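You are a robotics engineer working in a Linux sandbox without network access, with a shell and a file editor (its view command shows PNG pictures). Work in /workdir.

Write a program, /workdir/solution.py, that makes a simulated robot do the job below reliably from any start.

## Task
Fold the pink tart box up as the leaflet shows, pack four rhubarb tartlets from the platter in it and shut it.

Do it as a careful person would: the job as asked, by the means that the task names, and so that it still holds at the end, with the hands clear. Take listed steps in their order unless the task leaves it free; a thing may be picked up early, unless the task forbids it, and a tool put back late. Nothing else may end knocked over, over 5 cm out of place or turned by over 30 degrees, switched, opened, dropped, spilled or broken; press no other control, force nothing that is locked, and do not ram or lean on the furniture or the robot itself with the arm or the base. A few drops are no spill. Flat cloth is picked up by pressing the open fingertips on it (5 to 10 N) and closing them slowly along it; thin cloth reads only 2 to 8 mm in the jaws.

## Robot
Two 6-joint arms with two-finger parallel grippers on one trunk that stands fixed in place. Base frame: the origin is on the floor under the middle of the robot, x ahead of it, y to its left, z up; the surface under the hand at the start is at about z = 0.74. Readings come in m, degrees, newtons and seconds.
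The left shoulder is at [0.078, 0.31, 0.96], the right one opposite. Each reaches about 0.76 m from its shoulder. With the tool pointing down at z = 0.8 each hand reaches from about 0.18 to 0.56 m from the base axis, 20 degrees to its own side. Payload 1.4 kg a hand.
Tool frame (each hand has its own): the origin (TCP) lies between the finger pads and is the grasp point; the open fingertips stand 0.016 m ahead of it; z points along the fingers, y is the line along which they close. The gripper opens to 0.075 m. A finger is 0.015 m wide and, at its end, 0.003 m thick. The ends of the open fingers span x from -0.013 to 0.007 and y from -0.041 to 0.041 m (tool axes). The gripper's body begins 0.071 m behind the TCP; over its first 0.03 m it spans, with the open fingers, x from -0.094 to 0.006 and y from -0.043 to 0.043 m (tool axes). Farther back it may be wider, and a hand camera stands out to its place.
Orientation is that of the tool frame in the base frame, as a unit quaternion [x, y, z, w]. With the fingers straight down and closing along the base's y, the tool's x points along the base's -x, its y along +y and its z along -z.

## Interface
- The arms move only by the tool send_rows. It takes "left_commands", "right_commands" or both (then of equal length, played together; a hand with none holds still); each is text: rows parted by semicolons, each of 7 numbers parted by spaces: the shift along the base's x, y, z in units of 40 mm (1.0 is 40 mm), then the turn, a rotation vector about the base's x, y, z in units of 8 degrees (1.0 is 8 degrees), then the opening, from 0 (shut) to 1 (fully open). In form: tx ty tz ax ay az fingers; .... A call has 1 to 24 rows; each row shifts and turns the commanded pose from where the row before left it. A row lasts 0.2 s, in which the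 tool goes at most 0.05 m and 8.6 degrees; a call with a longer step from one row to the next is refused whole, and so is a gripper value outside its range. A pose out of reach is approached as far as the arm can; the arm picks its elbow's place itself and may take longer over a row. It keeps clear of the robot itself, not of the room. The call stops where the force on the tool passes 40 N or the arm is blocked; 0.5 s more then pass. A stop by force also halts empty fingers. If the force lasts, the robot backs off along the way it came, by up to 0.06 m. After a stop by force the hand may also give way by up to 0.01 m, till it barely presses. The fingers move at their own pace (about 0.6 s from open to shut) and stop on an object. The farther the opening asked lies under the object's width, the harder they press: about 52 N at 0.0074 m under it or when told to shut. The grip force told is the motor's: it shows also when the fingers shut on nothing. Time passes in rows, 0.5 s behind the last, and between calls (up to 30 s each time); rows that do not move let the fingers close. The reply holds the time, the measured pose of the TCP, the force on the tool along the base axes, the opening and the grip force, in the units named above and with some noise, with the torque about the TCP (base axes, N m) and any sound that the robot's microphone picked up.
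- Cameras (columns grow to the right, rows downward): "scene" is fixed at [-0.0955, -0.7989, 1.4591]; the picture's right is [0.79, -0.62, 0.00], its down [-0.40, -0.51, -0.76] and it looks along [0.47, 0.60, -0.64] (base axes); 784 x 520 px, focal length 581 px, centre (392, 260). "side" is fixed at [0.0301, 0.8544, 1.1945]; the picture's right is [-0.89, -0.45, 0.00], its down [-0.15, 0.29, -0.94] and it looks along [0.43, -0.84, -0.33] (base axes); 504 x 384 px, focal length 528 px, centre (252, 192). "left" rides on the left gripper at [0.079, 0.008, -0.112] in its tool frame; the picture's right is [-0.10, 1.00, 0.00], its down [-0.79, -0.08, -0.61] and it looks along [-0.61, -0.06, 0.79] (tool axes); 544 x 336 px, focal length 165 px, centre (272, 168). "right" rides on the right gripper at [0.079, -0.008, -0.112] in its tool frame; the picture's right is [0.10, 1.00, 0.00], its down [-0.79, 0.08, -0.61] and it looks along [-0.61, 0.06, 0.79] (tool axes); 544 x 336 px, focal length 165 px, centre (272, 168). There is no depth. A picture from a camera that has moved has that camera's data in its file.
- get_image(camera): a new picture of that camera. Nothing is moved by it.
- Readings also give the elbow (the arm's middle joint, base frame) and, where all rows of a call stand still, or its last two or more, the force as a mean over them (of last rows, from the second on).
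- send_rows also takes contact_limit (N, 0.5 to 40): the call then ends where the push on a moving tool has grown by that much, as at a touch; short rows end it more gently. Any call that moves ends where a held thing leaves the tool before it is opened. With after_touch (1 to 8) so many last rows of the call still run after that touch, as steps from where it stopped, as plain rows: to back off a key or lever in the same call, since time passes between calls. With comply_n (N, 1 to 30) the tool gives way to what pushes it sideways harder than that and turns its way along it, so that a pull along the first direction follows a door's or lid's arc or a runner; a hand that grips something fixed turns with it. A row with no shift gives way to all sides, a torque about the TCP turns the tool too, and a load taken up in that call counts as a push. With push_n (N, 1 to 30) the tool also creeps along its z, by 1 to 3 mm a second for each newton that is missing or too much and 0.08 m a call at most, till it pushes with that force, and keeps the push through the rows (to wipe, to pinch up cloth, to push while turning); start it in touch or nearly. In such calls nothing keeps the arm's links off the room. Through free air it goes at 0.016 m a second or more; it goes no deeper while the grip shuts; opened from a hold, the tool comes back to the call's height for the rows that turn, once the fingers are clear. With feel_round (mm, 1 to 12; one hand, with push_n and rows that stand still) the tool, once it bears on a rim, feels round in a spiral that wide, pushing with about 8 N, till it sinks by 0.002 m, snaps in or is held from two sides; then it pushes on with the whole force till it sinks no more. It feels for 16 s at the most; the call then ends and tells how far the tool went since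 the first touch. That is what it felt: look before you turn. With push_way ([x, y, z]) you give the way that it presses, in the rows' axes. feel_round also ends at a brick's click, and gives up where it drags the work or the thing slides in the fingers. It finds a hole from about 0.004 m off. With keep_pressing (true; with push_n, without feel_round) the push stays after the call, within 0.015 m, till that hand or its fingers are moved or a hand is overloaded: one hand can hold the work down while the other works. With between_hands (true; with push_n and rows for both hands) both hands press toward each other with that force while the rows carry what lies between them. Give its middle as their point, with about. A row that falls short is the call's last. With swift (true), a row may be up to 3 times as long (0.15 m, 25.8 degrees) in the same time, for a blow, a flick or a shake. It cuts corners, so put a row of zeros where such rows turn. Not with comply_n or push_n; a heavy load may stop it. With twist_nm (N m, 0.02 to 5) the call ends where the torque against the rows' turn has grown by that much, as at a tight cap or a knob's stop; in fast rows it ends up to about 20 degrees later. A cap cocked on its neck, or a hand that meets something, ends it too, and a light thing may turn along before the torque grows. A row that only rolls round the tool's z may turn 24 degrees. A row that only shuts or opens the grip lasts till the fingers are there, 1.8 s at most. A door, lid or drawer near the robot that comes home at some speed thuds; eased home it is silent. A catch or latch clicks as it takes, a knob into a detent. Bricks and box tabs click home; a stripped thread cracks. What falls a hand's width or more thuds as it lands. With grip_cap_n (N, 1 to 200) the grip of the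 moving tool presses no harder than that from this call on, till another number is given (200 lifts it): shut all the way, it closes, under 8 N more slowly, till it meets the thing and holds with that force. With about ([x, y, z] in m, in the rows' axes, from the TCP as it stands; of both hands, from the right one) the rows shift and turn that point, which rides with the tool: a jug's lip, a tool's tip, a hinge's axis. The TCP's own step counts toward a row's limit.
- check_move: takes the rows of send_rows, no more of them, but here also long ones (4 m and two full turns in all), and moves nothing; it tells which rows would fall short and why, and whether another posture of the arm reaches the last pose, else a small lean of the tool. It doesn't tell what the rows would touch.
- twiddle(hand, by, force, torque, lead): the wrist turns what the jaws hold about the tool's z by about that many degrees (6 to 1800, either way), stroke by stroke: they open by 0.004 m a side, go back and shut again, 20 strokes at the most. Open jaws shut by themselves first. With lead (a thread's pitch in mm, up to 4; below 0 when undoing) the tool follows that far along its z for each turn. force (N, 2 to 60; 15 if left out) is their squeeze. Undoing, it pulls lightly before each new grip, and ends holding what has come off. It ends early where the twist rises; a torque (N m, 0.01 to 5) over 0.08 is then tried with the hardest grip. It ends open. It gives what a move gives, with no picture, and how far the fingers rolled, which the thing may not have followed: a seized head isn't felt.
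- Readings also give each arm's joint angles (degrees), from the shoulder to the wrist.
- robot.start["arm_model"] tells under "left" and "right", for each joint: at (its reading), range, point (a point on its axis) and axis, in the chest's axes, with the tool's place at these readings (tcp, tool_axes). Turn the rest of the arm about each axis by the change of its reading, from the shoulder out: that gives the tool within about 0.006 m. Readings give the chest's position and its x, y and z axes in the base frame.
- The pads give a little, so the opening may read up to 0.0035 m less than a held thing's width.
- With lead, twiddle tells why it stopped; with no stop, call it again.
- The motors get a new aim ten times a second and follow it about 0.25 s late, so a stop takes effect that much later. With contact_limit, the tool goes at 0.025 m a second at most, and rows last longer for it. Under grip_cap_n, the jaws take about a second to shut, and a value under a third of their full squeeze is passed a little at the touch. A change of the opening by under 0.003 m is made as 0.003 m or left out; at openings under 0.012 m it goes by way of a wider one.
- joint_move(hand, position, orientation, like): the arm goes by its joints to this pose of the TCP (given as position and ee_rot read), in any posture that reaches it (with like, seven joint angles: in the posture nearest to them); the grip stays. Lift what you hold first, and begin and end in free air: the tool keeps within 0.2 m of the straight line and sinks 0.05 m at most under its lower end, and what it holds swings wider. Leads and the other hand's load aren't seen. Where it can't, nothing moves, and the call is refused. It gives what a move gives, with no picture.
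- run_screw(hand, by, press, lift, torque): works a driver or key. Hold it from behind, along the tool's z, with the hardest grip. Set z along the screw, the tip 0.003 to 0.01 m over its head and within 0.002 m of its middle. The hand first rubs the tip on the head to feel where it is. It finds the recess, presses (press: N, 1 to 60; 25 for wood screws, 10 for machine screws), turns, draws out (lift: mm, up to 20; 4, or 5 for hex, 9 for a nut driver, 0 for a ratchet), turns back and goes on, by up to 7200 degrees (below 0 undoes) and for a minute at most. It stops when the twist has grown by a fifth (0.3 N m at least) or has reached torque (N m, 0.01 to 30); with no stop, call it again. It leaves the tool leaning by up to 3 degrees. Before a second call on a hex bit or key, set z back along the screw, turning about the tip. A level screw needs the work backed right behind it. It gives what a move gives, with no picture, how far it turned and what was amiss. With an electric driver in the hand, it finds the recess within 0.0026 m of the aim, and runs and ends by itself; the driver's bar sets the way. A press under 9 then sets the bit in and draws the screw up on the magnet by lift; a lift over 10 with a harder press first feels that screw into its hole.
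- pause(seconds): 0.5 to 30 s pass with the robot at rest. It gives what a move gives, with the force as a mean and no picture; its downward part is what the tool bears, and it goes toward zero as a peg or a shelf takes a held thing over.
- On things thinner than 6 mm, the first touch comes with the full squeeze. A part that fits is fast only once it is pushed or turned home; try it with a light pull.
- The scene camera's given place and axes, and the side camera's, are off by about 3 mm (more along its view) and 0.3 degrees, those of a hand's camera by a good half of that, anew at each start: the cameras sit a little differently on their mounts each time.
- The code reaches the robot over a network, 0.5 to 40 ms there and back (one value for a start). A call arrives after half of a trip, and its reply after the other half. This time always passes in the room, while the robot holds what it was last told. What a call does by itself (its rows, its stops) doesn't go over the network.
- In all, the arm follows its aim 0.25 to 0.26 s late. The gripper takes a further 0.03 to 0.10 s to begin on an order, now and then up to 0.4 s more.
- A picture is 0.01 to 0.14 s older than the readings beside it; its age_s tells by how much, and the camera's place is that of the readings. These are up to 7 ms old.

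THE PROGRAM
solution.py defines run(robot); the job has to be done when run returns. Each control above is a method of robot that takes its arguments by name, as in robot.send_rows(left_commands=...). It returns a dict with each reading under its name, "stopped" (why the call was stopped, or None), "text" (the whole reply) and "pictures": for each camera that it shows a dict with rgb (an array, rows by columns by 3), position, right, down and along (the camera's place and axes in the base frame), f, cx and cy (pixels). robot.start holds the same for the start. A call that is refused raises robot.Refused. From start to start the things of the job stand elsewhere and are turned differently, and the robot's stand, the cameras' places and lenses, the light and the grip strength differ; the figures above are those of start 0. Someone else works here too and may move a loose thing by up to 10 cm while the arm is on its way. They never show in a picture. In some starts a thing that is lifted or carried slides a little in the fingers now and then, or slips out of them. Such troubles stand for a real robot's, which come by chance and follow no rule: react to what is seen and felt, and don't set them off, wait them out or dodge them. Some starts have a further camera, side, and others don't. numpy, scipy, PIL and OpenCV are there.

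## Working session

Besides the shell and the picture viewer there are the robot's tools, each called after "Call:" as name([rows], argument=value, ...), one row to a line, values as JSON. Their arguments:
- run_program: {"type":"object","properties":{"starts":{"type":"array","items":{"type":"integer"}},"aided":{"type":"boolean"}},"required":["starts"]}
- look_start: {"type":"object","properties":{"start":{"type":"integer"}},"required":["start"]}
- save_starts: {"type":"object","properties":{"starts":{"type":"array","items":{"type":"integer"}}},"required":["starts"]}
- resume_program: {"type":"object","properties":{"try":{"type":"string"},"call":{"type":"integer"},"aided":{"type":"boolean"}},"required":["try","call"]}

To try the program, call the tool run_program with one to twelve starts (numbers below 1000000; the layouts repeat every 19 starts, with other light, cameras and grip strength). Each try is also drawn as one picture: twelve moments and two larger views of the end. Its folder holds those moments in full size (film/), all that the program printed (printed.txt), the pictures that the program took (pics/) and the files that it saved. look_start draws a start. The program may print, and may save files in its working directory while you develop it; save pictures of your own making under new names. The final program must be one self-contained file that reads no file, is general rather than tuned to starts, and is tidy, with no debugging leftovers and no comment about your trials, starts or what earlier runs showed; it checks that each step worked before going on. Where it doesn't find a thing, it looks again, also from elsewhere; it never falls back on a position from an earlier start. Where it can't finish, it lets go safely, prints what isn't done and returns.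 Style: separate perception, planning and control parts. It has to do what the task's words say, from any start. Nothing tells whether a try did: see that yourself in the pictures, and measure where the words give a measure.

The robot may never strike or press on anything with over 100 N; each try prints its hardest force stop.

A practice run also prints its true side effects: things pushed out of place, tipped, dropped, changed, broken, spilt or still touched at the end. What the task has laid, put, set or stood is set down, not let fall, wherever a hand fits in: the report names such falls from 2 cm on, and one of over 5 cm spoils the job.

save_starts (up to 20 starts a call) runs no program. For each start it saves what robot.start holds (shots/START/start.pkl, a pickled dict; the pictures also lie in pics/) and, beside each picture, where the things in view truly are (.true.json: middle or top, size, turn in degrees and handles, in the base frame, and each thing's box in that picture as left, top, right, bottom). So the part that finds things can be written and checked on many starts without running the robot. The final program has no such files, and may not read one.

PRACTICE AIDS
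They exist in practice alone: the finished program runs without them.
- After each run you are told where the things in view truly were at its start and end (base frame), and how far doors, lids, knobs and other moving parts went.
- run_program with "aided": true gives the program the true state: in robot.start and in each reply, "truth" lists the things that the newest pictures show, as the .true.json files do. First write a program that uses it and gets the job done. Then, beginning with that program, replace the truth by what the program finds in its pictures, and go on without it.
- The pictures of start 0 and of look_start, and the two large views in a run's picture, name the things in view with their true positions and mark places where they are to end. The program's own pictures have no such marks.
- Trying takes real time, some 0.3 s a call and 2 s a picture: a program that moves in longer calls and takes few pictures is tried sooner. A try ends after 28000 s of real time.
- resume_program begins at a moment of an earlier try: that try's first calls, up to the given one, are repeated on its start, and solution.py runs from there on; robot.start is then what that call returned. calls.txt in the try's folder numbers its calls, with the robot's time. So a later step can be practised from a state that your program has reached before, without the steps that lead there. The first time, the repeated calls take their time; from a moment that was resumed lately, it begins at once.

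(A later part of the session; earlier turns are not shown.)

View /workdir/v/a.png

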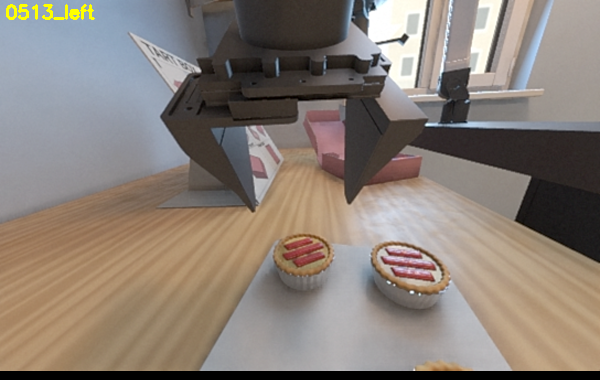

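```bash
cd /workdir && wc -l src/*.py && ls runs | tail -15 && cat mk.sh fall.sh ed.py
```

```text
    89 src/a_geometry.py
   133 src/b_arm.py
   101 src/c_box.py
    74 src/d_vision.py
   112 src/d_vision2.py
   184 src/d_vision3.py
    70 src/d_vision4.py
    68 src/d_vision5.py
   111 src/d_vision6.py
   298 src/e_plan.py
   350 src/e_plan2.py
   241 src/f_control.py
   242 src/g_moves.py
   212 src/h_folds.py
   258 src/i_job.py
  2543 total
091_start48
091_start50
091_start55
092_start32
092_start33
092_start34
092_start35
092_start39
092_start40
092_start41
092_start42
092_start43
092_start44
092_start46
092_start47
#!/bin/sh
cd /workdir; cat src/*.py exp/dev.py exp/$1.py > solution.py; python3 -m py_compile solution.py
#!/bin/sh
export OMP_NUM_THREADS=1 OPENBLAS_NUM_THREADS=1
echo ${@:-$(seq 0 18)} | tr ' ' '\n' | timeout 570 xargs -P2 -I{} sh -c 'python3 fake.py {} 2>&1 | uniq -c | tail -4 | tr -s " \n" " " | tail -c 260; echo' | grep .
def sub(f,*pairs):
    s=open(f).read()
    for a,b in pairs:
        assert a in s,(f,a)
        s=s.replace(a,b)
    open(f,'w').write(s)
def between(f,a,b,new):
    s=open(f).read(); i=s.index(a); j=s.index(b,i) if b else len(s)
    open(f,'w').write(s[:i]+new+s[j:])
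```

```bash
cd /workdir && cat src/i_job.py
```

```text
class Packing(Moves):
    """The motions that bring a tartlet into the box."""

    def pack(self, tartlet, spot, pick, place):
        """Take a tartlet (base frame) to a spot in the box. Returns where it then stands in the box."""
        rig, tracker, self.stroke = self.rig, self.tracker, place
        self.park(rig.other(rig.hands[pick.side]))
        hand = self.reach(pick)
        seen = self.eyes.tartlets_near(hand.side, tartlet)
        if len(seen) == 0 or length(seen[0] - tartlet) > 0.02:
            raise Stuck("the tartlet is not where it was")
        above, down = (shifted(tool, seen[0] - tartlet) for tool in tracker.box @ pick.tools)
        rig.glide(hand, [shifted(down, 0.025 * Z), down], step=0.012)
        rig.settle(hand, down, 0.003, 2)
        rig.grip(hand, TART_GRIP, 4, grip_cap_n=3)
        for tool, step in ((above, 0.015), (tracker.box @ place.tools[0], 0.03)):
            rig.glide(hand, tool, step=step)
            if hand.width < TART_GRIP + 0.001 and hand.squeeze < 1.5:
                raise Stuck("the tartlet is not in the jaws")
        with contextlib.suppress(Stuck):
            self.eyes.look(hand.side)
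            above, down = tracker.box @ place.tools
        rig.glide(hand, [above, shifted(down, -0.002 * Z)], step=0.01, rest=1)
        rig.glide(hand, [hand.target] * 2 + [above], TART_OPENING, step=0.015)
        seen = apply(inverse(tracker.box), self.eyes.tartlets_near(hand.side, apply(tracker.box, spot)))
        if len(seen) == 0 or length(seen[0] - spot) > ON_SPOT:
            raise Stuck("the tartlet is not in its place")
        return seen[0]


class Unfinished(Exception):
    """A step has failed in all its tries."""


class Job:
    """The steps of the leaflet in their order, each repeated until its result is seen."""
    EARS = ["near back ear", "far back ear", "far front ear", "near front ear"]
    WINGS = ["near wing", "far wing"]

    def __init__(self, robot):
        self.rig = rig = Rig(robot)
        self.eyes, self.tracker, self.table = Eyes(rig), rig.tracker, Table()
        self.planner = Planner(self.tracker, self.table)
        self.folds, self.packing = Folds(rig, self.eyes, self.planner), Packing(rig, self.eyes, self.planner)
        self.loose, self.packed = [], {}

    @property
    def angles(self):
        return self.tracker.angles

    def attempt(self, what, action):
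        try:
            action()
            return True
        except (Stuck, self.rig.robot.Refused) as reason:
            print(f"{what}: {reason}")
            return False

    def achieve(self, what, done, action, tries=8):
        for _ in range(tries):
            if done():
                return
            self.folds.stroke = self.packing.stroke = None
            if not self.attempt(what, action):
                self.recover(what)
            if not done():
                self.planner.failed += filter(None, [self.folds.stroke, self.packing.stroke])
        if not done():
            raise Unfinished(what)

    def recover(self, what):
        """Back off and look at the whole box with all cameras, one hand's from above."""
        def look(choice):
            if choice is not None:
                self.folds.overlook(self.tracker["place"], choice)
            self.eyes.look(*SIDES, *self.eyes.fixed)

        self.attempt("backing off", self.folds.withdraw)
        self.attempt("looking again", lambda: look(None))
        if not any(self.attempt("looking from above", lambda: look(choice)) for choice in range(4)):
            raise Unfinished(what)

    def survey(self):
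        """Find the blank and what is round it, and learn from it how the arms truly stand."""
        rig, eyes, folds, tracker = self.rig, self.eyes, self.folds, self.tracker
        for hand in rig.hands.values():
            folds.park(hand)
        pictures = eyes.pictures([*SIDES, *eyes.fixed])
        eyes.find_blank(pictures)
        self.table.survey(eyes.views(pictures), tracker["place"])
        pictures = pictures[2:]
        for side in reversed(SIDES):
            strokes, seen = folds.lookouts(tracker["place"], [side])[:12], 0
            while strokes and seen < 2:
                hand = folds.reach(strokes.pop(0))
                picture = rig.picture(side)
                if tracker.update([picture]) > eyes.GOOD if seen else eyes.calibrate(picture):
                    pictures, seen = [*pictures, rig.masked(picture)], seen + 1
                strokes.sort(key=lambda s: -length(hand.arm.solve(tracker.box @ s.tools[0])[0] - hand.q))
            if not seen:
                raise Stuck(f"the {side} camera does not show the blank")
            folds.park(rig.hands[side])
        pictures += eyes.pictures(SIDES)
        self.table.platter = self.find_loose(pictures, len(SPOTS))[:, :2]
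        self.table.survey(eyes.views(pictures), tracker["place"])

    def find_loose(self, pictures, count):
        """The tartlets outside the box; more pictures are added while fewer than `count` are seen."""
        for attempt in range(5):
            found = self.eyes.tartlets(pictures)
            if len(found) >= count:
                break
            hints = np.vstack([found[:, :2], self.table.platter])
            spot = hints.mean(0) if len(hints) and attempt < 3 else self.tracker["place"] + (0.45 - 0.08 * attempt) * Y
            pictures += self.eyes.pictures([self.packing.overlook(spot, attempt)])
        return found[:count]

    def fold_panel(self, name, degrees):
        folds = self.folds

        def action():
            if slope_of(name, self.angles) < RAISED:
                folds.raise_panel(folds.prepare(pinch_step(self.angles, name)))
            if slope_of(name, self.angles) >= RAISED:
                folds.crease(folds.prepare(crease_step(self.angles, name, degrees)))

        self.achieve(f"folding the {name} panel", lambda: slope_of(name, self.angles) > rest_angle(degrees) - 12, action)

    def fold_sides(self):
        def trouble(name):
            choice = self.planner.choose(pinch_step(self.angles, name), self.tracker.box, 0.1)
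            return choice[0].cost if choice else np.inf

        for name in sorted(("near", "far"), key=trouble):
            self.fold_panel(name, 135)
        self.fold_panel("inner", 120)

    def fold_ears(self, names=EARS, least=70):
        for k, name in enumerate(names):
            starts = itertools.cycle((None, 64, 58) if "front" in name else (None,))

            def action():
                later = (ear_step(self.angles, other) for other in names[k + 1:])
                self.folds.fold_ear(self.folds.prepare(ear_step(self.angles, name, next(starts)), later))

            self.achieve(f"folding the {name}", lambda: self.angles[name] > least, action)

    def fold_front(self):
        folds = self.folds

        def action():
            if self.angles["front"] < HALF_UP:
                folds.lift_front(folds.prepare(lift_step(self.angles), [roll_step({**self.angles, "front": 50})]))
            if self.angles["front"] >= HALF_UP:
                folds.roll_in(folds.prepare(roll_step(self.angles)))

        self.achieve("locking the front wall", lambda: self.angles["front"] > 80, action)

    def fold_lid(self):
        folds = self.folds
        self.fold_ears(self.EARS[:2], 87)
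        for name in self.WINGS:
            self.fold_panel(name, 100)
        self.fold_panel("flap", 110)
        for name in self.WINGS:
            self.achieve(f"folding the {name}", lambda: self.angles[name] > 87,
                         lambda: folds.flatten(folds.prepare(flatten_step(self.angles, name, 161))))

    def fold_back(self):
        folds = self.folds

        def action():
            later = [lid_step({**self.angles, "back": 21, "lid": 0}), tuck_step(self.angles)]
            if slope_of("lid", self.angles) < 15:
                folds.lift_back(folds.prepare(back_step(self.angles), later))
            folds.raise_back(folds.prepare(lid_step(self.angles, LID_UP), later))
            folds.release()

        self.achieve("raising the back wall", lambda: self.angles["back"] > 31, action)

    def take_stock(self):
        """See which places in the box are taken, and where the other tartlets are."""
        eyes = self.eyes
        camera = self.packing.overlook(self.tracker["place"])
        eyes.look(camera)
        box, pictures = self.tracker.box, eyes.pictures([camera])
        view, strays = eyes.views(pictures)[0], []
        self.packed = {index: spot for index, spot in enumerate(SPOTS) if is_taken(*view, apply(box, spot))}
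        for tartlet in find_tartlets(*view, TABLE + CARD):
            spot = apply(inverse(box), tartlet)
            distances = length(SPOTS - spot)
            if distances.min() < ON_SPOT:
                self.packed[distances.argmin()] = spot
            elif in_box(box, tartlet):
                strays.append(tartlet)
                self.packed = {k: at for k, at in self.packed.items() if length(at - spot) > 0.045}
        missing = len(SPOTS) - len(self.packed) - len(strays)
        outside = self.find_loose(pictures + eyes.pictures(eyes.fixed), missing) if missing > 0 else []
        self.loose = strays + sorted(outside, key=lambda tartlet: -tartlet[0])
        if len(outside) == len(SPOTS):
            self.table.platter = outside[:, :2]

    def pack_one(self):
        planner, tracker = self.planner, self.tracker
        if not self.loose:
            self.take_stock()
        free = [index for index in range(len(SPOTS)) if index not in self.packed]
        if not free or not self.loose:
            return
        (tartlet, *rest), self.loose = self.loose, []
        if in_box(tracker.box, tartlet):
            free.sort(key=lambda index: length(apply(tracker.box, SPOTS[index]) - tartlet))
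        packed = np.reshape(list(self.packed.values()), (-1, 3))
        for _ in range(3):
            spot, *others = apply(inverse(tracker.box), [tartlet, *rest])
            picks = planner.picks(spot, np.vstack([packed, *others]))
            steps = [tart_step(self.angles, SPOTS[index], np.delete(SPOTS, index, 0), TART_OPENING,
                               sorted({pick.grasp for pick in picks})) for index in free]
            strokes = planner.transfer(picks, steps[0])
            if strokes:
                self.packed[free[0]] = self.packing.pack(tartlet, SPOTS[free[0]], *strokes)
                self.loose = rest
                if not rest:
                    self.take_stock()
                return
            self.packing.move_box(planner.best_place(steps))

    def pack(self):
        for count in range(1, len(SPOTS) + 1):
            self.achieve(f"packing tartlet {count}", lambda: len(self.packed) >= count, self.pack_one)

    def shut(self):
        folds = self.folds
        self.achieve("shutting the lid", lambda: slope_of("lid", self.angles) > 172,
                     lambda: folds.shut_lid(folds.prepare(lid_step(self.angles), [tuck_step(self.angles)])))

    def leave(self):
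        self.attempt("letting go", self.folds.withdraw)
        for hand in self.rig.hands.values():
            self.attempt("clearing the hands", lambda: self.folds.park(hand))

    def carry_out(self):
        if not any(self.attempt("finding the box", self.survey) for _ in range(3)):
            raise Unfinished("finding the box")
        for step in (self.fold_sides, self.fold_ears, self.fold_front, self.fold_lid, self.fold_back, self.pack, self.shut):
            step()


def run(robot):
    job = Job(robot)
    try:
        job.carry_out()
        print("The box is folded, packed and shut.")
    except Unfinished as step:
        print(f"Not done: {step}, and the steps after it.")
    job.leave()
```

```bash
cd /workdir && cat src/g_moves.py
```

```text
SET_TIME = 3.5  # seconds that a crease takes to set


class Moves:
    """Free travel, and the small motions that the steps are made of."""

    def __init__(self, rig, eyes, planner):
        self.rig, self.eyes, self.planner, self.tracker = rig, eyes, planner, rig.tracker
        self.stroke = None

    def travel(self, hand, tool, opening=None):
        other = self.rig.other(hand)
        if hand.adrift:
            self.rig.anchor(hand)
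        end, margin = hand.arm.solve(tool)
        if margin < -2:
            raise Stuck(f"the {hand.side} hand does not reach")
        width = max(hand.width, opening or 0)
        stops = self.planner.route(hand.side, hand.goal, end, width, self.planner.standing(other))
        path = [q for a, b in zip([hand.goal, *stops], stops) for q in joint_path(hand.arm, a, b)]
        if not self.rig.follow(hand, path, opening):
            raise Stuck(f"the {hand.side} arm was stopped")
        if hand.lag(tool) > 0.016:
            self.rig.anchor(hand)
            self.rig.glide(hand, tool)

    def park(self, hand):
        outward = np.sign(hand.model.points[0, 1]) * 25
        spot = hand.model.points[0] + 0.24 * heading(outward) + 0.06 * Z
        if length(hand.pose[:3, 3] - spot) > 0.03:
            self.travel(hand, pose(turn_deg(Z, outward) @ DOWN, spot))

    def reach(self, stroke, opening=FULL_OPEN):
        """Bring a hand to the first pose of its stroke, with the other arm out of the way."""
        hand = self.rig.hands[stroke.side]
        other = self.rig.other(hand)
        balls = other.arm.balls(other.q, other.width)
        if not other.holding and gap(balls, self.planner.sweep(stroke, self.tracker.box)[0]) < 0.08:
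            self.park(other)
        self.travel(hand, self.tracker.box @ stroke.tools[0], opening)
        return hand

    def begin(self, stroke, opening=FULL_OPEN):
        """Reach for a stroke, and see from there that the box is still where it was."""
        self.stroke = stroke
        hand, before = self.reach(stroke, opening), self.tracker["place"]
        self.eyes.look(hand.side)
        if length((self.tracker["place"] - before) * (1, 1, 0.15)) > 0.02:
            raise Stuck("the box has been moved")
        return hand

    def see(self, hand, expected):
        """See whether the creases that a hand has worked on have come to rest as expected."""
        self.tracker.expect_creases(expected, 6)
        self.eyes.look(hand.side, *self.eyes.fixed)

    def lookouts(self, spot, sides=SIDES):
        """The strokes from which a hand can look at a spot on the table, best first."""
        box = self.tracker.box
        step = lookout_step(self.tracker.angles, apply(inverse(box), (*spot[:2], TABLE)), sides)
        return self.planner.ranked(step.strokes, box, spare=0.5)

    def overlook(self, spot, choice=0):
        """Bring a hand to one of the places from which it sees a spot. Returns its camera's name."""
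        strokes = self.lookouts(spot)
        if not strokes:
            raise Stuck("no hand gets a view")
        stroke = strokes[7 * choice % len(strokes)]
        self.park(self.rig.other(self.rig.hands[stroke.side]))
        return self.reach(stroke).side

    def press(self, hand, tool, force, sideways=0, tolerance=0.0025):
        """Set the fingertips down at a pose and lean on them."""
        rig = self.rig
        rig.glide(hand, shifted(tool, 0.008 * Z), step=0.015)
        rig.settle(hand, shifted(tool, 0.007 * Z), tolerance)
        rig.glide(hand, shifted(tool, -0.003 * Z), step=0.006, grip_cap_n=200)
        if not rig.glide(hand, [hand.pose] * 3, push=[-0.45 * force * Z, -0.8 * force * Z, sideways - force * Z]):
            raise Stuck("the push was stopped")

    def let_off(self, hand):
        """Ease a push before lifting, so that the hand does not spring."""
        here, hand.holding = hand.pose, None
        self.rig.glide(hand, here, push=-3 * Z, rest=1)
        self.rig.glide(hand, [shifted(here, 0.006 * Z), shifted(here, 0.075 * Z)], step=0.02)

    def let_go(self, hand, opening=GAPE):
        """Open the jaws and draw the fingers back, toward the shoulder where the reach ends."""
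        hand.holding, here = None, hand.target
        inward = unit((hand.model.points[0] - here[:3, 3]) * (1, 1, 0))
        ends = np.array([shifted(backed(here, 0.07), shift * inward) for shift in np.arange(0, 0.05, 0.005)])
        self.rig.glide(hand, [here, here, ends[np.minimum(hand.arm.solve(ends)[1], 0).argmax()]], opening, step=0.02)

    def seize(self, hand, *tools):
        """Take a panel by its faces."""
        self.rig.glide(hand, tools, step=0.015)
        if apply(inverse(tools[-1]) @ hand.pose, TIPS)[2] < TIP - 0.009:
            raise Stuck("a finger has landed on the card")
        self.rig.grip(hand, 0.0, grip_cap_n=200)
        self.check_grip(hand)

    def check_grip(self, hand):
        """Jaws that have crept shut hold weakly; they grip in full when shut from a little open."""
        if hand.squeeze < 20:
            self.rig.send(hand, [hand.aim] * 4, [0.01, 0.01, 0, 0])
        if hand.width < 0.0008:
            raise Stuck("the jaws are empty")

    def carried(self, hand, grip):
        """The box has gone along with a hand that had the pose `grip` in the box frame."""
        rotation = hand.pose[:3, :3] @ grip[:3, :3].T
        rotation = turn(Z * np.arctan2(rotation[1, 0] - rotation[0, 1], rotation[0, 0] + rotation[1, 1]))
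        self.box_at(pose(rotation, apply(hand.pose, TIPS) - rotation @ apply(grip, TIPS)))

    def box_at(self, box):
        self.tracker.expect_box([*box[:2, 3], np.arctan2(box[1, 0], box[0, 0])], 0.005)

    def clasp(self, hand, stroke, rest, degrees, force):
        """Shut the jaws on a slanting panel, which stands it up. Returns their way."""
        rig, panel, box = self.rig, stroke.panel, self.tracker.box
        bite = min(BITE, panel.depth * np.sin(np.radians(rest)) - CARD)
        first = box @ clasp_pose(stroke, rest, bite)[0]
        rig.glide(hand, [shifted(hand.target, 0.008 * Z), shifted(first, 0.008 * Z), first], FULL_OPEN,
                  np.outer([0, 0, bite < BITE], -3 * Z), degrees=8)
        slants = np.linspace(1 / np.tan(np.radians(rest)), 1 / np.tan(np.radians(degrees)), 7)
        way = [clasp_pose(stroke, np.degrees(np.arctan2(1, slant)), bite) for slant in slants]
        tools, widths = map(np.array, zip(*way))
        rig.glide(hand, box @ tools, np.where(widths > 0.011, widths - 0.004, 0), -force * Z,
                  step=0.02, rest=1, grip_cap_n=200)
        self.check_grip(hand)
        self.carried(hand, tools[-1])
        return tools, widths

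    def move_box(self, goal):
        """Slide the box toward a pose by one of its side walls."""
        planner, box, angles = self.planner, self.tracker.box, self.tracker.angles
        way = np.array(line(box, goal, 0.02, 6))
        strokes = [s for name in ("near", "far") if angles[name] >= RAISED for s in hold_strokes(name, 86)]
        strokes = planner.ranked(clear_of_card(strokes, angles), box)
        reaches = [(np.minimum.accumulate(planner.rate(s, way)) > 0).sum() for s in strokes]
        if not any(reaches):
            raise Stuck("no hand can slide the box")
        stroke, goal = strokes[np.argmax(reaches)], way[max(reaches) - 1]
        self.park(self.rig.other(self.rig.hands[stroke.side]))
        if angles[stroke.name] < 70:
            hand = self.begin(stroke)
            self.clasp(hand, stroke, angles[stroke.name], 90, 2)
        else:
            hand = self.begin(stroke, GAPE)
            self.seize(hand, self.tracker.box @ face_pose(stroke, (angles[stroke.name] + 88) / 2))
        grip = inverse(self.tracker.box) @ hand.pose
        self.rig.glide(hand, [box @ grip for box in line(self.tracker.box, goal, 0.015, 4)], push=-2 * Z, step=0.04)
        self.carried(hand, grip)
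        self.let_go(hand)
        self.see(hand, {stroke.name: max(angles[stroke.name], rest_angle(84))})

    def hold(self, stroke):
        """Steady the box by one of its panels, or by standing on it."""
        if stroke.kind == "straddle":
            return self.square_up(stroke)
        hand = self.begin(stroke, stroke.width[0])
        tool = self.tracker.box @ stroke.tools[1]
        if stroke.kind == "pin":
            self.press(hand, tool, stroke.push[1], tolerance=0.005)
        elif stroke.kind == "stop":
            self.rig.glide(hand, self.tracker.box @ stroke.tools[1:], rest=1)
        else:
            now, due = (on_face(a, 0.8 * stroke.panel.depth)[0] for a in (
                slope_of(stroke.name, self.tracker.angles), stroke.degrees))
            above, down = (self.tracker.box @ shifted(t, (now - due) * stroke.panel.outward) for t in stroke.tools)
            self.seize(hand, above, down)
            self.rig.glide(hand, tool, push=-2.5 * Z)
        hand.holding = stroke
        return hand

    def square_up(self, stroke):
        """One hand holds a side wall upright till the other stands on both back ears."""
        rig, planner, tracker = self.rig, self.planner, self.tracker
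        grips = [s for wall in ("near", "far") for s in hold_strokes(wall, 91, (0.065, 0.04)) if s.side != stroke.side]
        grips = planner.ranked(clear_of_card(grips, tracker.angles), tracker.box, planner.sweep(stroke, tracker.box))
        if not grips:
            raise Stuck("no hand reaches a side wall")
        helper = self.hold(grips[0])
        tracker.expect_crease(grips[0].name, 90, 2)
        hand = self.begin(stroke)
        box, angles, loose = tracker.box, tracker.angles, "near" if grips[0].name == "far" else "far"
        tools = [box @ shifted(stroke.tools[1], ear_seat(loose, a, angles) - ear_seat(loose, 92, angles))
                 for a in np.linspace(angles[loose], 92, 4)]
        rig.glide(hand, shifted(tools[0], 0.008 * Z), step=0.015)
        rig.settle(hand, shifted(tools[0], 0.007 * Z), 0.0025)
        rig.glide(hand, tools, push=-2 * Z, step=0.005, rest=1)
        rig.glide(hand, [hand.pose] * 2, push=np.outer((0.5, 1), -stroke.push[1] * Z))
        if hand.pose[2, 3] < tools[-1][2, 3] - 0.012:
            raise Stuck("the fingertips have missed the back ears")
        hand.holding = stroke
        tracker.expect_creases({"near": 91, "far": 91}, 2)
        self.let_go(helper)
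        return hand

    def release(self):
        for hand in self.rig.hands.values():
            if hand.holding and hand.holding.push.any():
                self.let_off(hand)
            elif hand.holding:
                stroke, hand.holding = hand.holding, None
                away = hand.target @ inverse(stroke.tools[-1]) @ stroke.tools[0]
                self.rig.glide(hand, [hand.target] * 2 + [away], stroke.width[0], step=0.02)

    def withdraw(self):
        """Stop pushing, let go and back both hands out of the box, the working hand first."""
        rig, to_box, frames = self.rig, inverse(self.tracker.box), panel_frames(self.tracker.angles)
        for hand in sorted(rig.hands.values(), key=lambda hand: bool(hand.holding)):
            tips = apply(to_box @ hand.pose, TIPS)
            if hand.holding or min(tips[2] - WALL, box_distance(tips, frames)) < 0.02:
                rig.follow(hand, [hand.q] * 2)
                self.let_go(hand, max(hand.width + 0.008, GAPE))
                if hand.squeeze > 4:
                    rig.grip(hand, FULL_OPEN)
        for hand in rig.hands.values():
            if hand.adrift:
                rig.anchor(hand)

    def prepare(self, step, later=()):
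        """Get the box to where a step can be done and have it steadied. Returns the stroke."""
        planner, tracker = self.planner, self.tracker
        for hand in self.rig.hands.values():
            if hand.holding and any(map(hand.holding.is_like, step.holders or [])):
                strokes = [s for s in step.strokes if s.side != hand.side]
                for stroke in planner.ranked(strokes, tracker.box, planner.standing(hand)):
                    return stroke
        self.release()
        for moves in range(4):
            choice = planner.choose(step, tracker.box, 0.1)
            if choice and (moves or not planner.teeters()):
                if choice[1]:
                    self.hold(choice[1])
                return choice[0]
            later = list(later)
            self.move_box(planner.best_place([step, *later]))
        raise Stuck("the hands do not reach")
```

```bash
cd /workdir && cat src/h_folds.py src/f_control.py
```

```text
class Folds(Moves):
    """The motions that fold the box."""

    def raise_panel(self, stroke):
        """Lift a panel off the table: squeeze it from rim to hinge, tilt the hand and clasp it."""
        rig, panel, hand = self.rig, stroke.panel, self.begin(stroke)
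        box, width = self.tracker.box, panel.depth + 0.003
        outward = box[:3, :3] @ panel.outward
        self.press(hand, box @ outer_pose(stroke, -2.2, FULL_OPEN, panel.depth + 0.008), PINCH_PUSH, -3 * outward)
        self.tracker.doubt(stroke.name)
        widths = np.arange(width - 0.0025, FULL_OPEN - 0.003, 0.0031)[::-1]
        push, inner = -PINCH_PUSH * Z - 3 * outward, fingertip(stroke.rotation, 0.45 * width, -panel.outward)
        if not rig.follow(hand, [hand.goal] * len(widths), widths, [push] * len(widths), at=inner * (0, 1, 1)):
            raise Stuck("the squeeze was stopped")
        tip = apply(inverse(box) @ hand.pose, fingertip(stroke.rotation, hand.width, panel.outward))
        box = shifted(box, ((tip - panel.pivot) @ panel.outward - panel.depth) * outward)
        rig.glide(hand, [box @ pinch_pose(stroke, t, width, 0.003) for t in np.arange(0, stroke.tilt + 1, 3)], push=push)
        rig.glide(hand, box @ pinch_pose(stroke, stroke.tilt, width + 0.01, 0), width + 0.01, -4 * Z, rest=1)
        self.box_at(box)
        tools, widths = self.clasp(hand, stroke, 13, 70, 4)
        rig.glide(hand, self.tracker.box @ tools[[-2, -3]], widths[[-2, -3]], step=0.008)
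        rig.glide(hand, [hand.target] * 2 + [self.tracker.box @ stroke.tools[0]], FULL_OPEN, step=0.02)
        self.see(hand, {stroke.name: 28})

    def crease(self, stroke):
        """Clasp a raised panel, bend it past upright and hold it there."""
        rig, hand, rest = self.rig, self.begin(stroke), rest_angle(stroke.degrees)

        def bend(start, end):
            angles = np.linspace(start, end, 2 + int(abs(end - start) / 7))[1:]
            rig.glide(hand, [self.tracker.box @ face_pose(stroke, a) for a in angles], push=-4 * Z, degrees=8, rest=1)
            self.check_grip(hand)

        self.tracker.doubt(stroke.name)
        self.clasp(hand, stroke, min(slope_of(stroke.name, self.tracker.angles), 80), 90, 2)
        bend(90, stroke.degrees)
        rig.wait(SET_TIME)
        bend(stroke.degrees, stroke.back)
        self.carried(hand, face_pose(stroke, stroke.back))
        self.let_go(hand)
        self.see(hand, {"top": 5, "inner": rest - 8} if stroke.name == "inner" else {stroke.name: rest})

    def flatten(self, stroke):
        rig, hand = self.rig, self.begin(stroke)
        self.press(hand, self.tracker.box @ stroke.way[0], FLATTEN_PUSH)
        self.tracker.doubt(stroke.name)
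        box = self.tracker.box
        way = shifted(box, apply(hand.pose, TIPS) - apply(box @ stroke.way[0], TIPS)) @ stroke.way
        if not rig.glide(hand, way[1:], stroke.widths[1:], -FLATTEN_PUSH * Z, step=0.003, rest=1):
            raise Stuck("the push was stopped")
        rig.wait(SET_TIME)
        rig.glide(hand, way[-3::-2], stroke.widths[-3::-2], -FLATTEN_PUSH * Z, step=0.005, rest=1)
        self.let_off(hand)
        self.see(hand, {stroke.name: rest_angle(stroke.degrees) - 3})

    def fold_ear(self, stroke):
        rig, name, hand = self.rig, stroke.name, self.begin(stroke, 0.04)
        box, angles, grip = self.tracker.box, self.tracker.angles, stroke.tools[1]
        slant = 0.036 * np.radians(stroke.start - angles[stroke.wall]) * PANELS[stroke.wall].outward
        self.tracker.doubt(name)
        rig.glide(hand, box @ shifted(grip, slant), step=0.015)
        rig.glide(hand, [hand.target, box @ grip], 0.0, rest=2, grip_cap_n=200)
        self.check_grip(hand)
        rest = rest_angle(stroke.degrees)
        there, back = (np.arange(stroke.degrees, end, -7.5) for end in (max(angles[name], -12), rest))
        rig.glide(hand, [box @ ear_pose(stroke, a) for a in there[::-1]], degrees=8.2, rest=1)
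        rig.wait(SET_TIME)
        self.check_grip(hand)
        rig.glide(hand, [box @ ear_pose(stroke, a) for a in back], degrees=8.2, rest=1)
        self.let_go(hand)
        self.see(hand, {name: rest - 2})

    def swing(self, hand, stroke, tilt, radius, lift):
        """Push the half-raised front wall upright with the outer fingertip, harder if it lags."""
        box, panel, angles = self.tracker.box, stroke.panel, np.linspace(45, 90, 7)
        for force in (4, 6, 8):
            tools = [box @ outer_pose(stroke, tilt, hand.width, *on_face(a, radius)) for a in angles]
            pushes = [force * box[:3, :3] @ turn_deg(panel.axis, a) @ Z * (1, 1, lift) for a in angles]
            self.rig.glide(hand, tools, push=pushes, rest=1)
            tip = apply(inverse(box) @ hand.pose, fingertip(stroke.rotation, hand.width, Y)) - panel.pivot
            reached, angles = np.degrees(np.arctan2(tip[2], tip[1] - CARD / 2)), [90, 90]
            if reached > 84:
                break
        return reached

    def lift_front(self, stroke):
        """Lift the front wall by the inner wall, then push it upright from below."""
        rig, tracker, hand = self.rig, self.tracker, self.begin(stroke, 0.04)
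        if tracker.angles["front"] < 12:
            way = tracker.box @ stroke.lift
            self.seize(hand, way[1])
            tracker.doubt("front")
            for tool in way[2:-2]:
                rig.insist(hand, tool)
            rig.wait(SET_TIME)
            self.check_grip(hand)
            rig.glide(hand, way[-2], rest=1)
            rig.glide(hand, way[[-2, -2, -1]], GAPE, step=0.02)
            self.see(hand, {"front": 20, "inner": tracker.angles["inner"]})
        way = tracker.box @ stroke.shove
        tracker.doubt("front")
        rig.glide(hand, way[:2], FULL_OPEN, step=0.02, degrees=8)
        rig.settle(hand, way[1], 0.003)
        rig.glide(hand, way[2], step=0.008)
        rig.glide(hand, way[3], push=2.5 * Z, step=0.008)
        reached = self.swing(hand, stroke, -45, 0.04, lift=1)
        rig.wait(SET_TIME)
        rig.glide(hand, way[-2:], step=0.015)
        self.see(hand, {"front": rest_angle(reached), "inner": tracker.angles["inner"]})

    def roll_in(self, stroke):
        """Push the front wall upright, roll the inner wall in and press its tabs home."""
        rig, hand = self.rig, self.begin(stroke)
        box, raised = self.tracker.box, 0
        self.tracker.doubt("front", "inner")
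        rig.glide(hand, box @ stroke.shove[1], step=0.015)
        rig.settle(hand, box @ stroke.shove[1], 0.003)
        self.swing(hand, stroke, -52, 0.037, lift=0)
        rig.glide(hand, line(hand.pose, box @ stroke.roll[0], 0.005)[0], push=-3 * box[:3, 1], rest=1)
        rig.heard = ""
        for tool, width, down in zip(box @ stroke.roll, stroke.widths, (0, 3, 5, 7, 9, 12)):
            raised += 0.6 * (hand.target[2, 3] - raised - hand.pose[2, 3])
            rig.glide(hand, shifted(tool, raised * Z), [width], -4 * box[:3, 1] - down * Z,
                      step=0.005, degrees=3, rest=1, grip_cap_n=200)
        rig.grip(hand, 0.0)
        if not 0.002 < hand.width < 0.015:
            rig.glide(hand, [hand.pose] * 3 + [backed(hand.pose, 0.07)], FULL_OPEN, step=0.02)
            raise Stuck("the inner wall has not gone down")
        clicks = self.seat(hand, stroke)
        rig.glide(hand, hand.pose, GAPE if clicks else FULL_OPEN, rest=1)
        rig.glide(hand, box @ stroke.away, step=0.02)
        if not clicks:
            raise Stuck("the tabs have not clicked")
        self.tracker.expect_creases(LOCKED, 2)
        self.eyes.look(hand.side)

    def seat(self, hand, stroke):
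        """Press the roll down with the palm while the jaws work its tabs over the slots."""
        rig, box = self.rig, self.tracker.box
        rig.glide(hand, box @ stroke.seat, 0.016, np.outer((0, 3, 8), -Z) - 2 * box[:3, 1], degrees=4, rest=1, at=PALM)
        self.let_off(rig.other(hand))
        rig.grip(hand, 0.0)
        widths = [0] * 3 + [0.012, 0.012, 0.006] * 3 + [0.012] * 3
        for force in (28, 31, 34, 34, 34):
            pushes = [force / 2] + [force] * (len(widths) - 3) + [force / 2 + 3, 6]
            home = rig.heard.count("click") >= 2
            rig.follow(hand, [hand.q] * len(widths), widths, np.outer(pushes, -Z), at=PALM)
            if home:
                break
        return rig.heard.count("click")

    def lift_back(self, stroke):
        rig, hand = self.rig, self.begin(stroke, 0.04)
        way = self.tracker.box @ stroke.tools
        self.seize(hand, way[1])
        self.tracker.doubt("back")
        rig.glide(hand, way[2:-3], step=0.025)
        rig.wait(SET_TIME)
        rig.glide(hand, way[-3:-1], step=0.025, rest=1)
        self.let_go(hand, 0.05)
        self.see(hand, {"back": 22, "lid": 0, "flap": self.tracker.angles["flap"]})

    def push_lid(self, hand, stroke, start, end):
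        tools = [self.tracker.box @ lid_pose(stroke, a) for a in np.linspace(start, end, 2 + int(abs(end - start) / 5))]
        self.rig.glide(hand, tools, step=0.02, rest=1)
        if end > start and hand.lag(tools[-1]) > 0.015:
            self.rig.glide(hand, tools[np.argmin([hand.lag(tool) for tool in tools[1:]])::-1], step=0.02)
            self.tracker.doubt("back", "lid")
            raise Stuck("something is in the way of the lid")
        self.tracker.expect_creases(lid_angles(end), 3)

    def raise_back(self, stroke):
        hand = self.begin(stroke, 0.0)
        self.push_lid(hand, stroke, slope_of("lid", self.tracker.angles) - 3, LID_UP)
        self.rig.wait(SET_TIME)
        self.push_lid(hand, stroke, LID_UP, 35)
        self.let_go(hand, 0.0)
        self.see(hand, {"back": 40, "lid": 4})

    def shut_lid(self, stroke):
        """One hand brings the lid over and then backs the box; the other tucks the flap in."""
        rig, tracker = self.rig, self.tracker
        strokes = self.planner.choose(tuck_step(tracker.angles), tracker.box)
        if not strokes:
            raise Stuck("no hand reaches the flap")
        pusher = self.begin(stroke, 0.0)
        self.push_lid(pusher, stroke, slope_of("lid", tracker.angles) - 3, LID_HANDED)
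        self.release()
        pusher.holding = stroke
        self.tuck(*strokes)

    def tuck(self, stroke, backstop):
        rig, tracker, hand = self.rig, self.tracker, self.begin(stroke)
        other = rig.other(hand)
        rig.glide(hand, tracker.box @ stroke.way[:2], push=-0.7 * Z, rest=1)
        tracker.expect_creases(lid_angles(TUCK[0][0]), 2)
        hand.holding = stroke
        self.let_go(other, 0.0)
        self.hold(backstop)
        box, hand.holding = tracker.box, None
        tracker.doubt("lid", "flap")
        pushes = [(0, 1), (0, 1), (1, 1), (2, 1), (3, 1), (3, 2), (3, 2), (0, 3), (0, 3), (0, 4)]
        for tool, width, (inward, down) in zip(box @ stroke.way[2:-1], stroke.widths[2:-1], pushes):
            rig.glide(hand, tool, [width], -inward * box[:3, 1] - down * Z, step=0.005, degrees=4, rest=1)
        self.let_off(hand)
        rig.grip(hand, 0.0)
        rig.glide(hand, box @ stroke.way[-1], push=-2 * Z, rest=1)
        self.let_off(hand)
        self.let_go(other, 0.0)
        self.see(hand, {"back": 90, "lid": 89, "flap": 90})


# =====================================================================================
# Control
# =====================================================================================

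ROW_TIME = 0.2
WRIST_DELAY = np.array([0, 0, 0, 0.1, 0.1, 0.1])


class Hand:
    """One arm: its readings, its aim, and how far friction keeps each joint from its aim."""

    def __init__(self, side, tracker, reply):
        self.side, self.tracker, self.model = side, tracker, tracker.arms[side]
        self.motors, self.direction = None, np.zeros(6)
        self.read(reply)
        self.aim = self.motors.copy()
        self.lead = np.zeros(6)
        self.friction = np.radians([[0.27, 1.45, 0.95, 1.0, 0.95, 0.8]] * 2)
        self.opening = self.width
        self.goal = self.q
        self.holding = None
        self.adrift = False
        self.extra = np.zeros(6)

    def read(self, reply):
        side = self.side
        motors = np.radians(reply[f"{side}_joint angles"])[Arm.JOINTS]
        tool, jac = self.model.jacobian(motors)
        rest = np.array(reply[f"{side}_position"]) - tool[:3, 3]
        motors += jac[:3].T @ np.linalg.solve(jac[:3] @ jac[:3].T + 0.04 * np.eye(3), rest)
        if self.motors is not None:
            change = motors - self.motors
            change[np.abs(change) < np.radians(0.12)] = 0
            self.direction = np.clip(self.direction + change / np.radians(0.2), -1, 1)
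            self.tracker.arm_moved(side, change)
        self.motors = motors
        self.width = reply[f"{side}_gripper_width"]
        self.squeeze = reply[f"{side}_grasp_force"]

    @property
    def arm(self):
        return self.tracker.arm(self.side)

    @property
    def q(self):
        return self.motors + self.tracker.joint_error(self.side, self.motors, self.direction)

    @property
    def pose(self):
        return self.arm.forward(self.q)

    @property
    def target(self):
        return self.arm.forward(self.goal)

    def lag(self, tool):
        """How far the fingertips are from those of a tool pose."""
        return length(apply(self.pose, TIPS) - apply(tool, TIPS))

    def aims(self, path, pushes=None, at=TIPS):
        """Motor aims that make the arm follow true joint angles and push with given forces."""
        result, before = [], self.goal
        for k, q in enumerate(path):
            change, before = q - before, q
            moving = np.abs(change) > np.radians(0.04)
            self.lead = np.where(moving, np.sign(change), self.lead)
            push = np.zeros(3) if pushes is None else pushes[k]
            lead, load = self.lead * (length(push) < 8), self.arm.strain(q, push, at)
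            drag = np.where(lead > 0, self.friction[0], self.friction[1]) * lead
            ahead = (path[k + 1] - q) / ROW_TIME * WRIST_DELAY if k + 1 < len(path) else 0
            result.append(q - self.tracker.joint_error(self.side, q, lead) + drag + load + ahead)
        self.goal = path[-1]
        return result

    def learn_friction(self):
        """After a free move, the distance of each joint from its aim is its friction."""
        lag = (self.aim - self.motors) * self.lead
        for j in np.flatnonzero(self.lead * self.direction > 0.5):
            row = 0 if self.lead[j] > 0 else 1
            self.friction[row, j] += 0.4 * (np.clip(lag[j], -0.003, 0.045) - self.friction[row, j])

    def rows(self, aims, openings):
        rows = []
        for aim, opening in zip(aims, openings):
            step = difference(self.model.forward(self.aim), self.model.forward(aim))
            values = [*step[:3] / 0.04, *np.degrees(step[3:]) / 8, min(1, opening / FULL_OPEN)]
            rows.append(" ".join(f"{v:.5f}" for v in values))
            self.aim, self.opening = aim, opening
        return ";".join(rows)


class Rig:
    """Both arms and the cameras."""

    def __init__(self, robot):
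        self.robot = robot
        start = robot.start
        chest = pose(np.array(start["chest axes"]).T, np.round(start["chest position"], 3))
        self.tracker = Tracker({s: Arm(start["arm_model"][s], chest) for s in SIDES})
        self.hands = {side: Hand(side, self.tracker, start) for side in SIDES}
        self.reply, self.heard = start, ""

    def take(self, reply):
        self.reply = reply
        self.heard += reply.get("heard") or ""
        for hand in self.hands.values():
            hand.read(reply)

    def picture(self, name, data=None):
        data = data or self.robot.get_image(camera=name)["pictures"][name]
        picture = Picture(data)
        picture.name = name
        picture.joints = {s: (h.motors.copy(), h.direction.copy()) for s, h in self.hands.items()}
        picture.widths = {s: h.width for s, h in self.hands.items()}
        return self.masked(picture)

    def masked(self, picture):
        """Mark the robot, as it stands now, in a picture."""
        centres, radii = map(np.concatenate, zip(*(h.arm.balls(h.q, h.width) for h in self.hands.values())))
        picture.hide(centres, radii + 0.003, self.tracker.camera(picture)[0])
        return picture

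    def send(self, hand, aims, opening=None, tries=3, **options):
        """Send motor aims, one a row; long steps are split. False if the arm was stopped."""
        openings = np.broadcast_to(hand.opening if opening is None else opening, len(aims))
        steps, start, before = [], hand.aim, hand.aim
        for aim, width in zip(aims, openings):
            aim = np.clip(aim, hand.model.low + 0.005, hand.model.high - 0.005)
            step = difference(hand.model.forward(before), hand.model.forward(aim))
            count = 1 + int(max(np.linalg.norm(step[:3]) / 0.048, np.linalg.norm(step[3:]) / 0.145))
            steps += [(before + (aim - before) * (i + 1) / count, width) for i in range(count)]
            before = aim
        for first in range(0, len(steps), 24):
            rows = hand.rows(*zip(*steps[first:first + 24]))
            self.take(self.robot.send_rows(**{f"{hand.side}_commands": rows}, **options))
            stop, short = self.reply["stopped"], re.search(r"row (\d+):[^;]*; short by ([\d.]+) m", self.reply["text"])
            if short and not stop:
                reached = first + int(short[1]) - (float(short[2]) > 0.005)
                hand.aim, hand.goal, hand.adrift = steps[reached - 1][0] if reached else start, hand.q, True
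                return False
            if stop:
                hand.aim, hand.goal = hand.motors.copy(), hand.q
                other = self.other(hand)
                hand.adrift = other.adrift = True
                kept, other.aim = other.aim, other.motors.copy()
                if other.holding and tries:
                    self.send(other, [kept], tries=0)
                row = re.search(r"row (\d+)", stop)
                if row and tries > 1 and "force" not in stop:
                    left = steps[first + int(row[1]) - ("held thing" in stop):]
                    return bool(left) and self.send(hand, *zip(*left), tries - 1, **options)
                return False
        return True

    def anchor(self, hand):
        """After a stop or a row that fell short the commanded pose is not known; a joint move sets it anew."""
        tool = hand.model.forward(hand.motors)
        hand.aim, hand.adrift = hand.motors.copy(), False
        self.take(self.robot.joint_move(
            hand=hand.side, position=tool[:3, 3].tolist(),
            orientation=Rotation.from_matrix(tool[:3, :3]).as_quat().tolist(),
            like=np.insert(np.degrees(hand.motors), 2, 0).tolist()))
        hand.goal = hand.q

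    def follow(self, hand, path, opening=None, pushes=None, rest=0, firmly=False, at=TIPS, **options):
        if not firmly:
            hand.extra = np.zeros(6)
        aims = [aim + hand.extra for aim in hand.aims(path, pushes, at)]
        openings = list(np.broadcast_to(hand.opening if opening is None else opening, len(aims)))
        done = self.send(hand, aims + aims[-1:] * rest, openings + openings[-1:] * rest, **options)
        hand.goal = path[-1] if done else hand.q
        return done

    def settle(self, hand, goal, tolerance=0.0018, tries=4):
        """Work the fingertips in free air up to a pose; the sticky big joints move least."""
        for _ in range(tries):
            hand.learn_friction()
            tool, jac = hand.arm.jacobian(hand.q)
            error = apply(goal, TIP * Z) - apply(tool, TIP * Z)
            if np.linalg.norm(error) < tolerance:
                break
            hand.goal = hand.q
            if np.linalg.norm(error) > 0.007:
                target = hand.arm.solve(goal)[0]
            else:
                ease = np.array([0.3, 0, 0.6, 1, 1, 0])
                step = ease * (jac[:3].T @ np.linalg.solve(
                    jac[:3] * ease @ jac[:3].T + 3e-4 * np.eye(3), error))
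                target = hand.q + step * (np.abs(step) > np.radians(0.08))
            self.nudge(hand, target - hand.q)
        hand.goal = hand.q

    def nudge(self, hand, change):
        lead = np.where(change != 0, np.sign(change), hand.lead)
        fresh = hand.motors + change + np.where(lead > 0, *hand.friction) * lead
        self.send(hand, [np.where(change != 0, fresh, hand.aim)] * 2)
        hand.lead = lead

    def glide(self, hand, tools, opening=None, push=None, step=0.01, degrees=6.0, **options):
        """Straight lines through poses, with one opening and push for all or one for each."""
        tools = np.reshape(tools, (-1, 4, 4))
        pushes = np.broadcast_to(0.0 if push is None else push, (len(tools), 3))
        legs = [line(a, b, step, degrees) for a, b in zip([hand.target, *tools], tools)]
        before = [hand.target, *itertools.chain(*legs)][-2]
        last = difference(before, tools[-1])
        if length(last[:3]) + 0.18 * length(last[3:]) > 0.008:
            legs[-1][-1:] = [moved(before, share * last) for share in (0.55, 0.85, 1)]
        counts = [len(leg) for leg in legs]
        path, margin = hand.arm.solve(np.concatenate(legs))
        if margin.min() < -12:
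            raise Stuck(f"the {hand.side} hand does not reach")
        path = np.clip(path, hand.arm.low, hand.arm.high)
        if np.ndim(opening):
            before = [hand.opening, *opening]
            opening = np.concatenate([np.linspace(a, b, n + 1)[1:] * (b > 0)
                                      for a, b, n in zip(before, opening, counts)])
        return self.follow(hand, path, opening, np.repeat(pushes, counts, 0), **options)

    def insist(self, hand, tool, opening=None, push=None, most=14, tolerance=0.004, tries=2):
        """Reach a pose against a springy load by aiming beyond it, with `most` newtons."""
        for _ in range(tries):
            if not self.glide(hand, tool, opening, push, firmly=True):
                return False
            hand.extra = hand.extra + hand.goal - hand.q
            jacobian = hand.arm.jacobian(hand.q)[1]
            force = np.linalg.lstsq(jacobian[:3].T, hand.extra * Arm.STIFFNESS, rcond=None)[0]
            hand.extra *= min(1, most / (length(force) + 1e-9))
            if length(apply(hand.pose, TIP * Z) - apply(tool, TIP * Z)) < tolerance:
                return True
        return False

    def grip(self, hand, opening, rows=2, **options):
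        return self.send(hand, [hand.aim] * rows, opening, **options)

    def wait(self, seconds):
        self.take(self.robot.pause(seconds=seconds))

    def other(self, hand):
        return self.hands[SIDES[1 - SIDES.index(hand.side)]]
```

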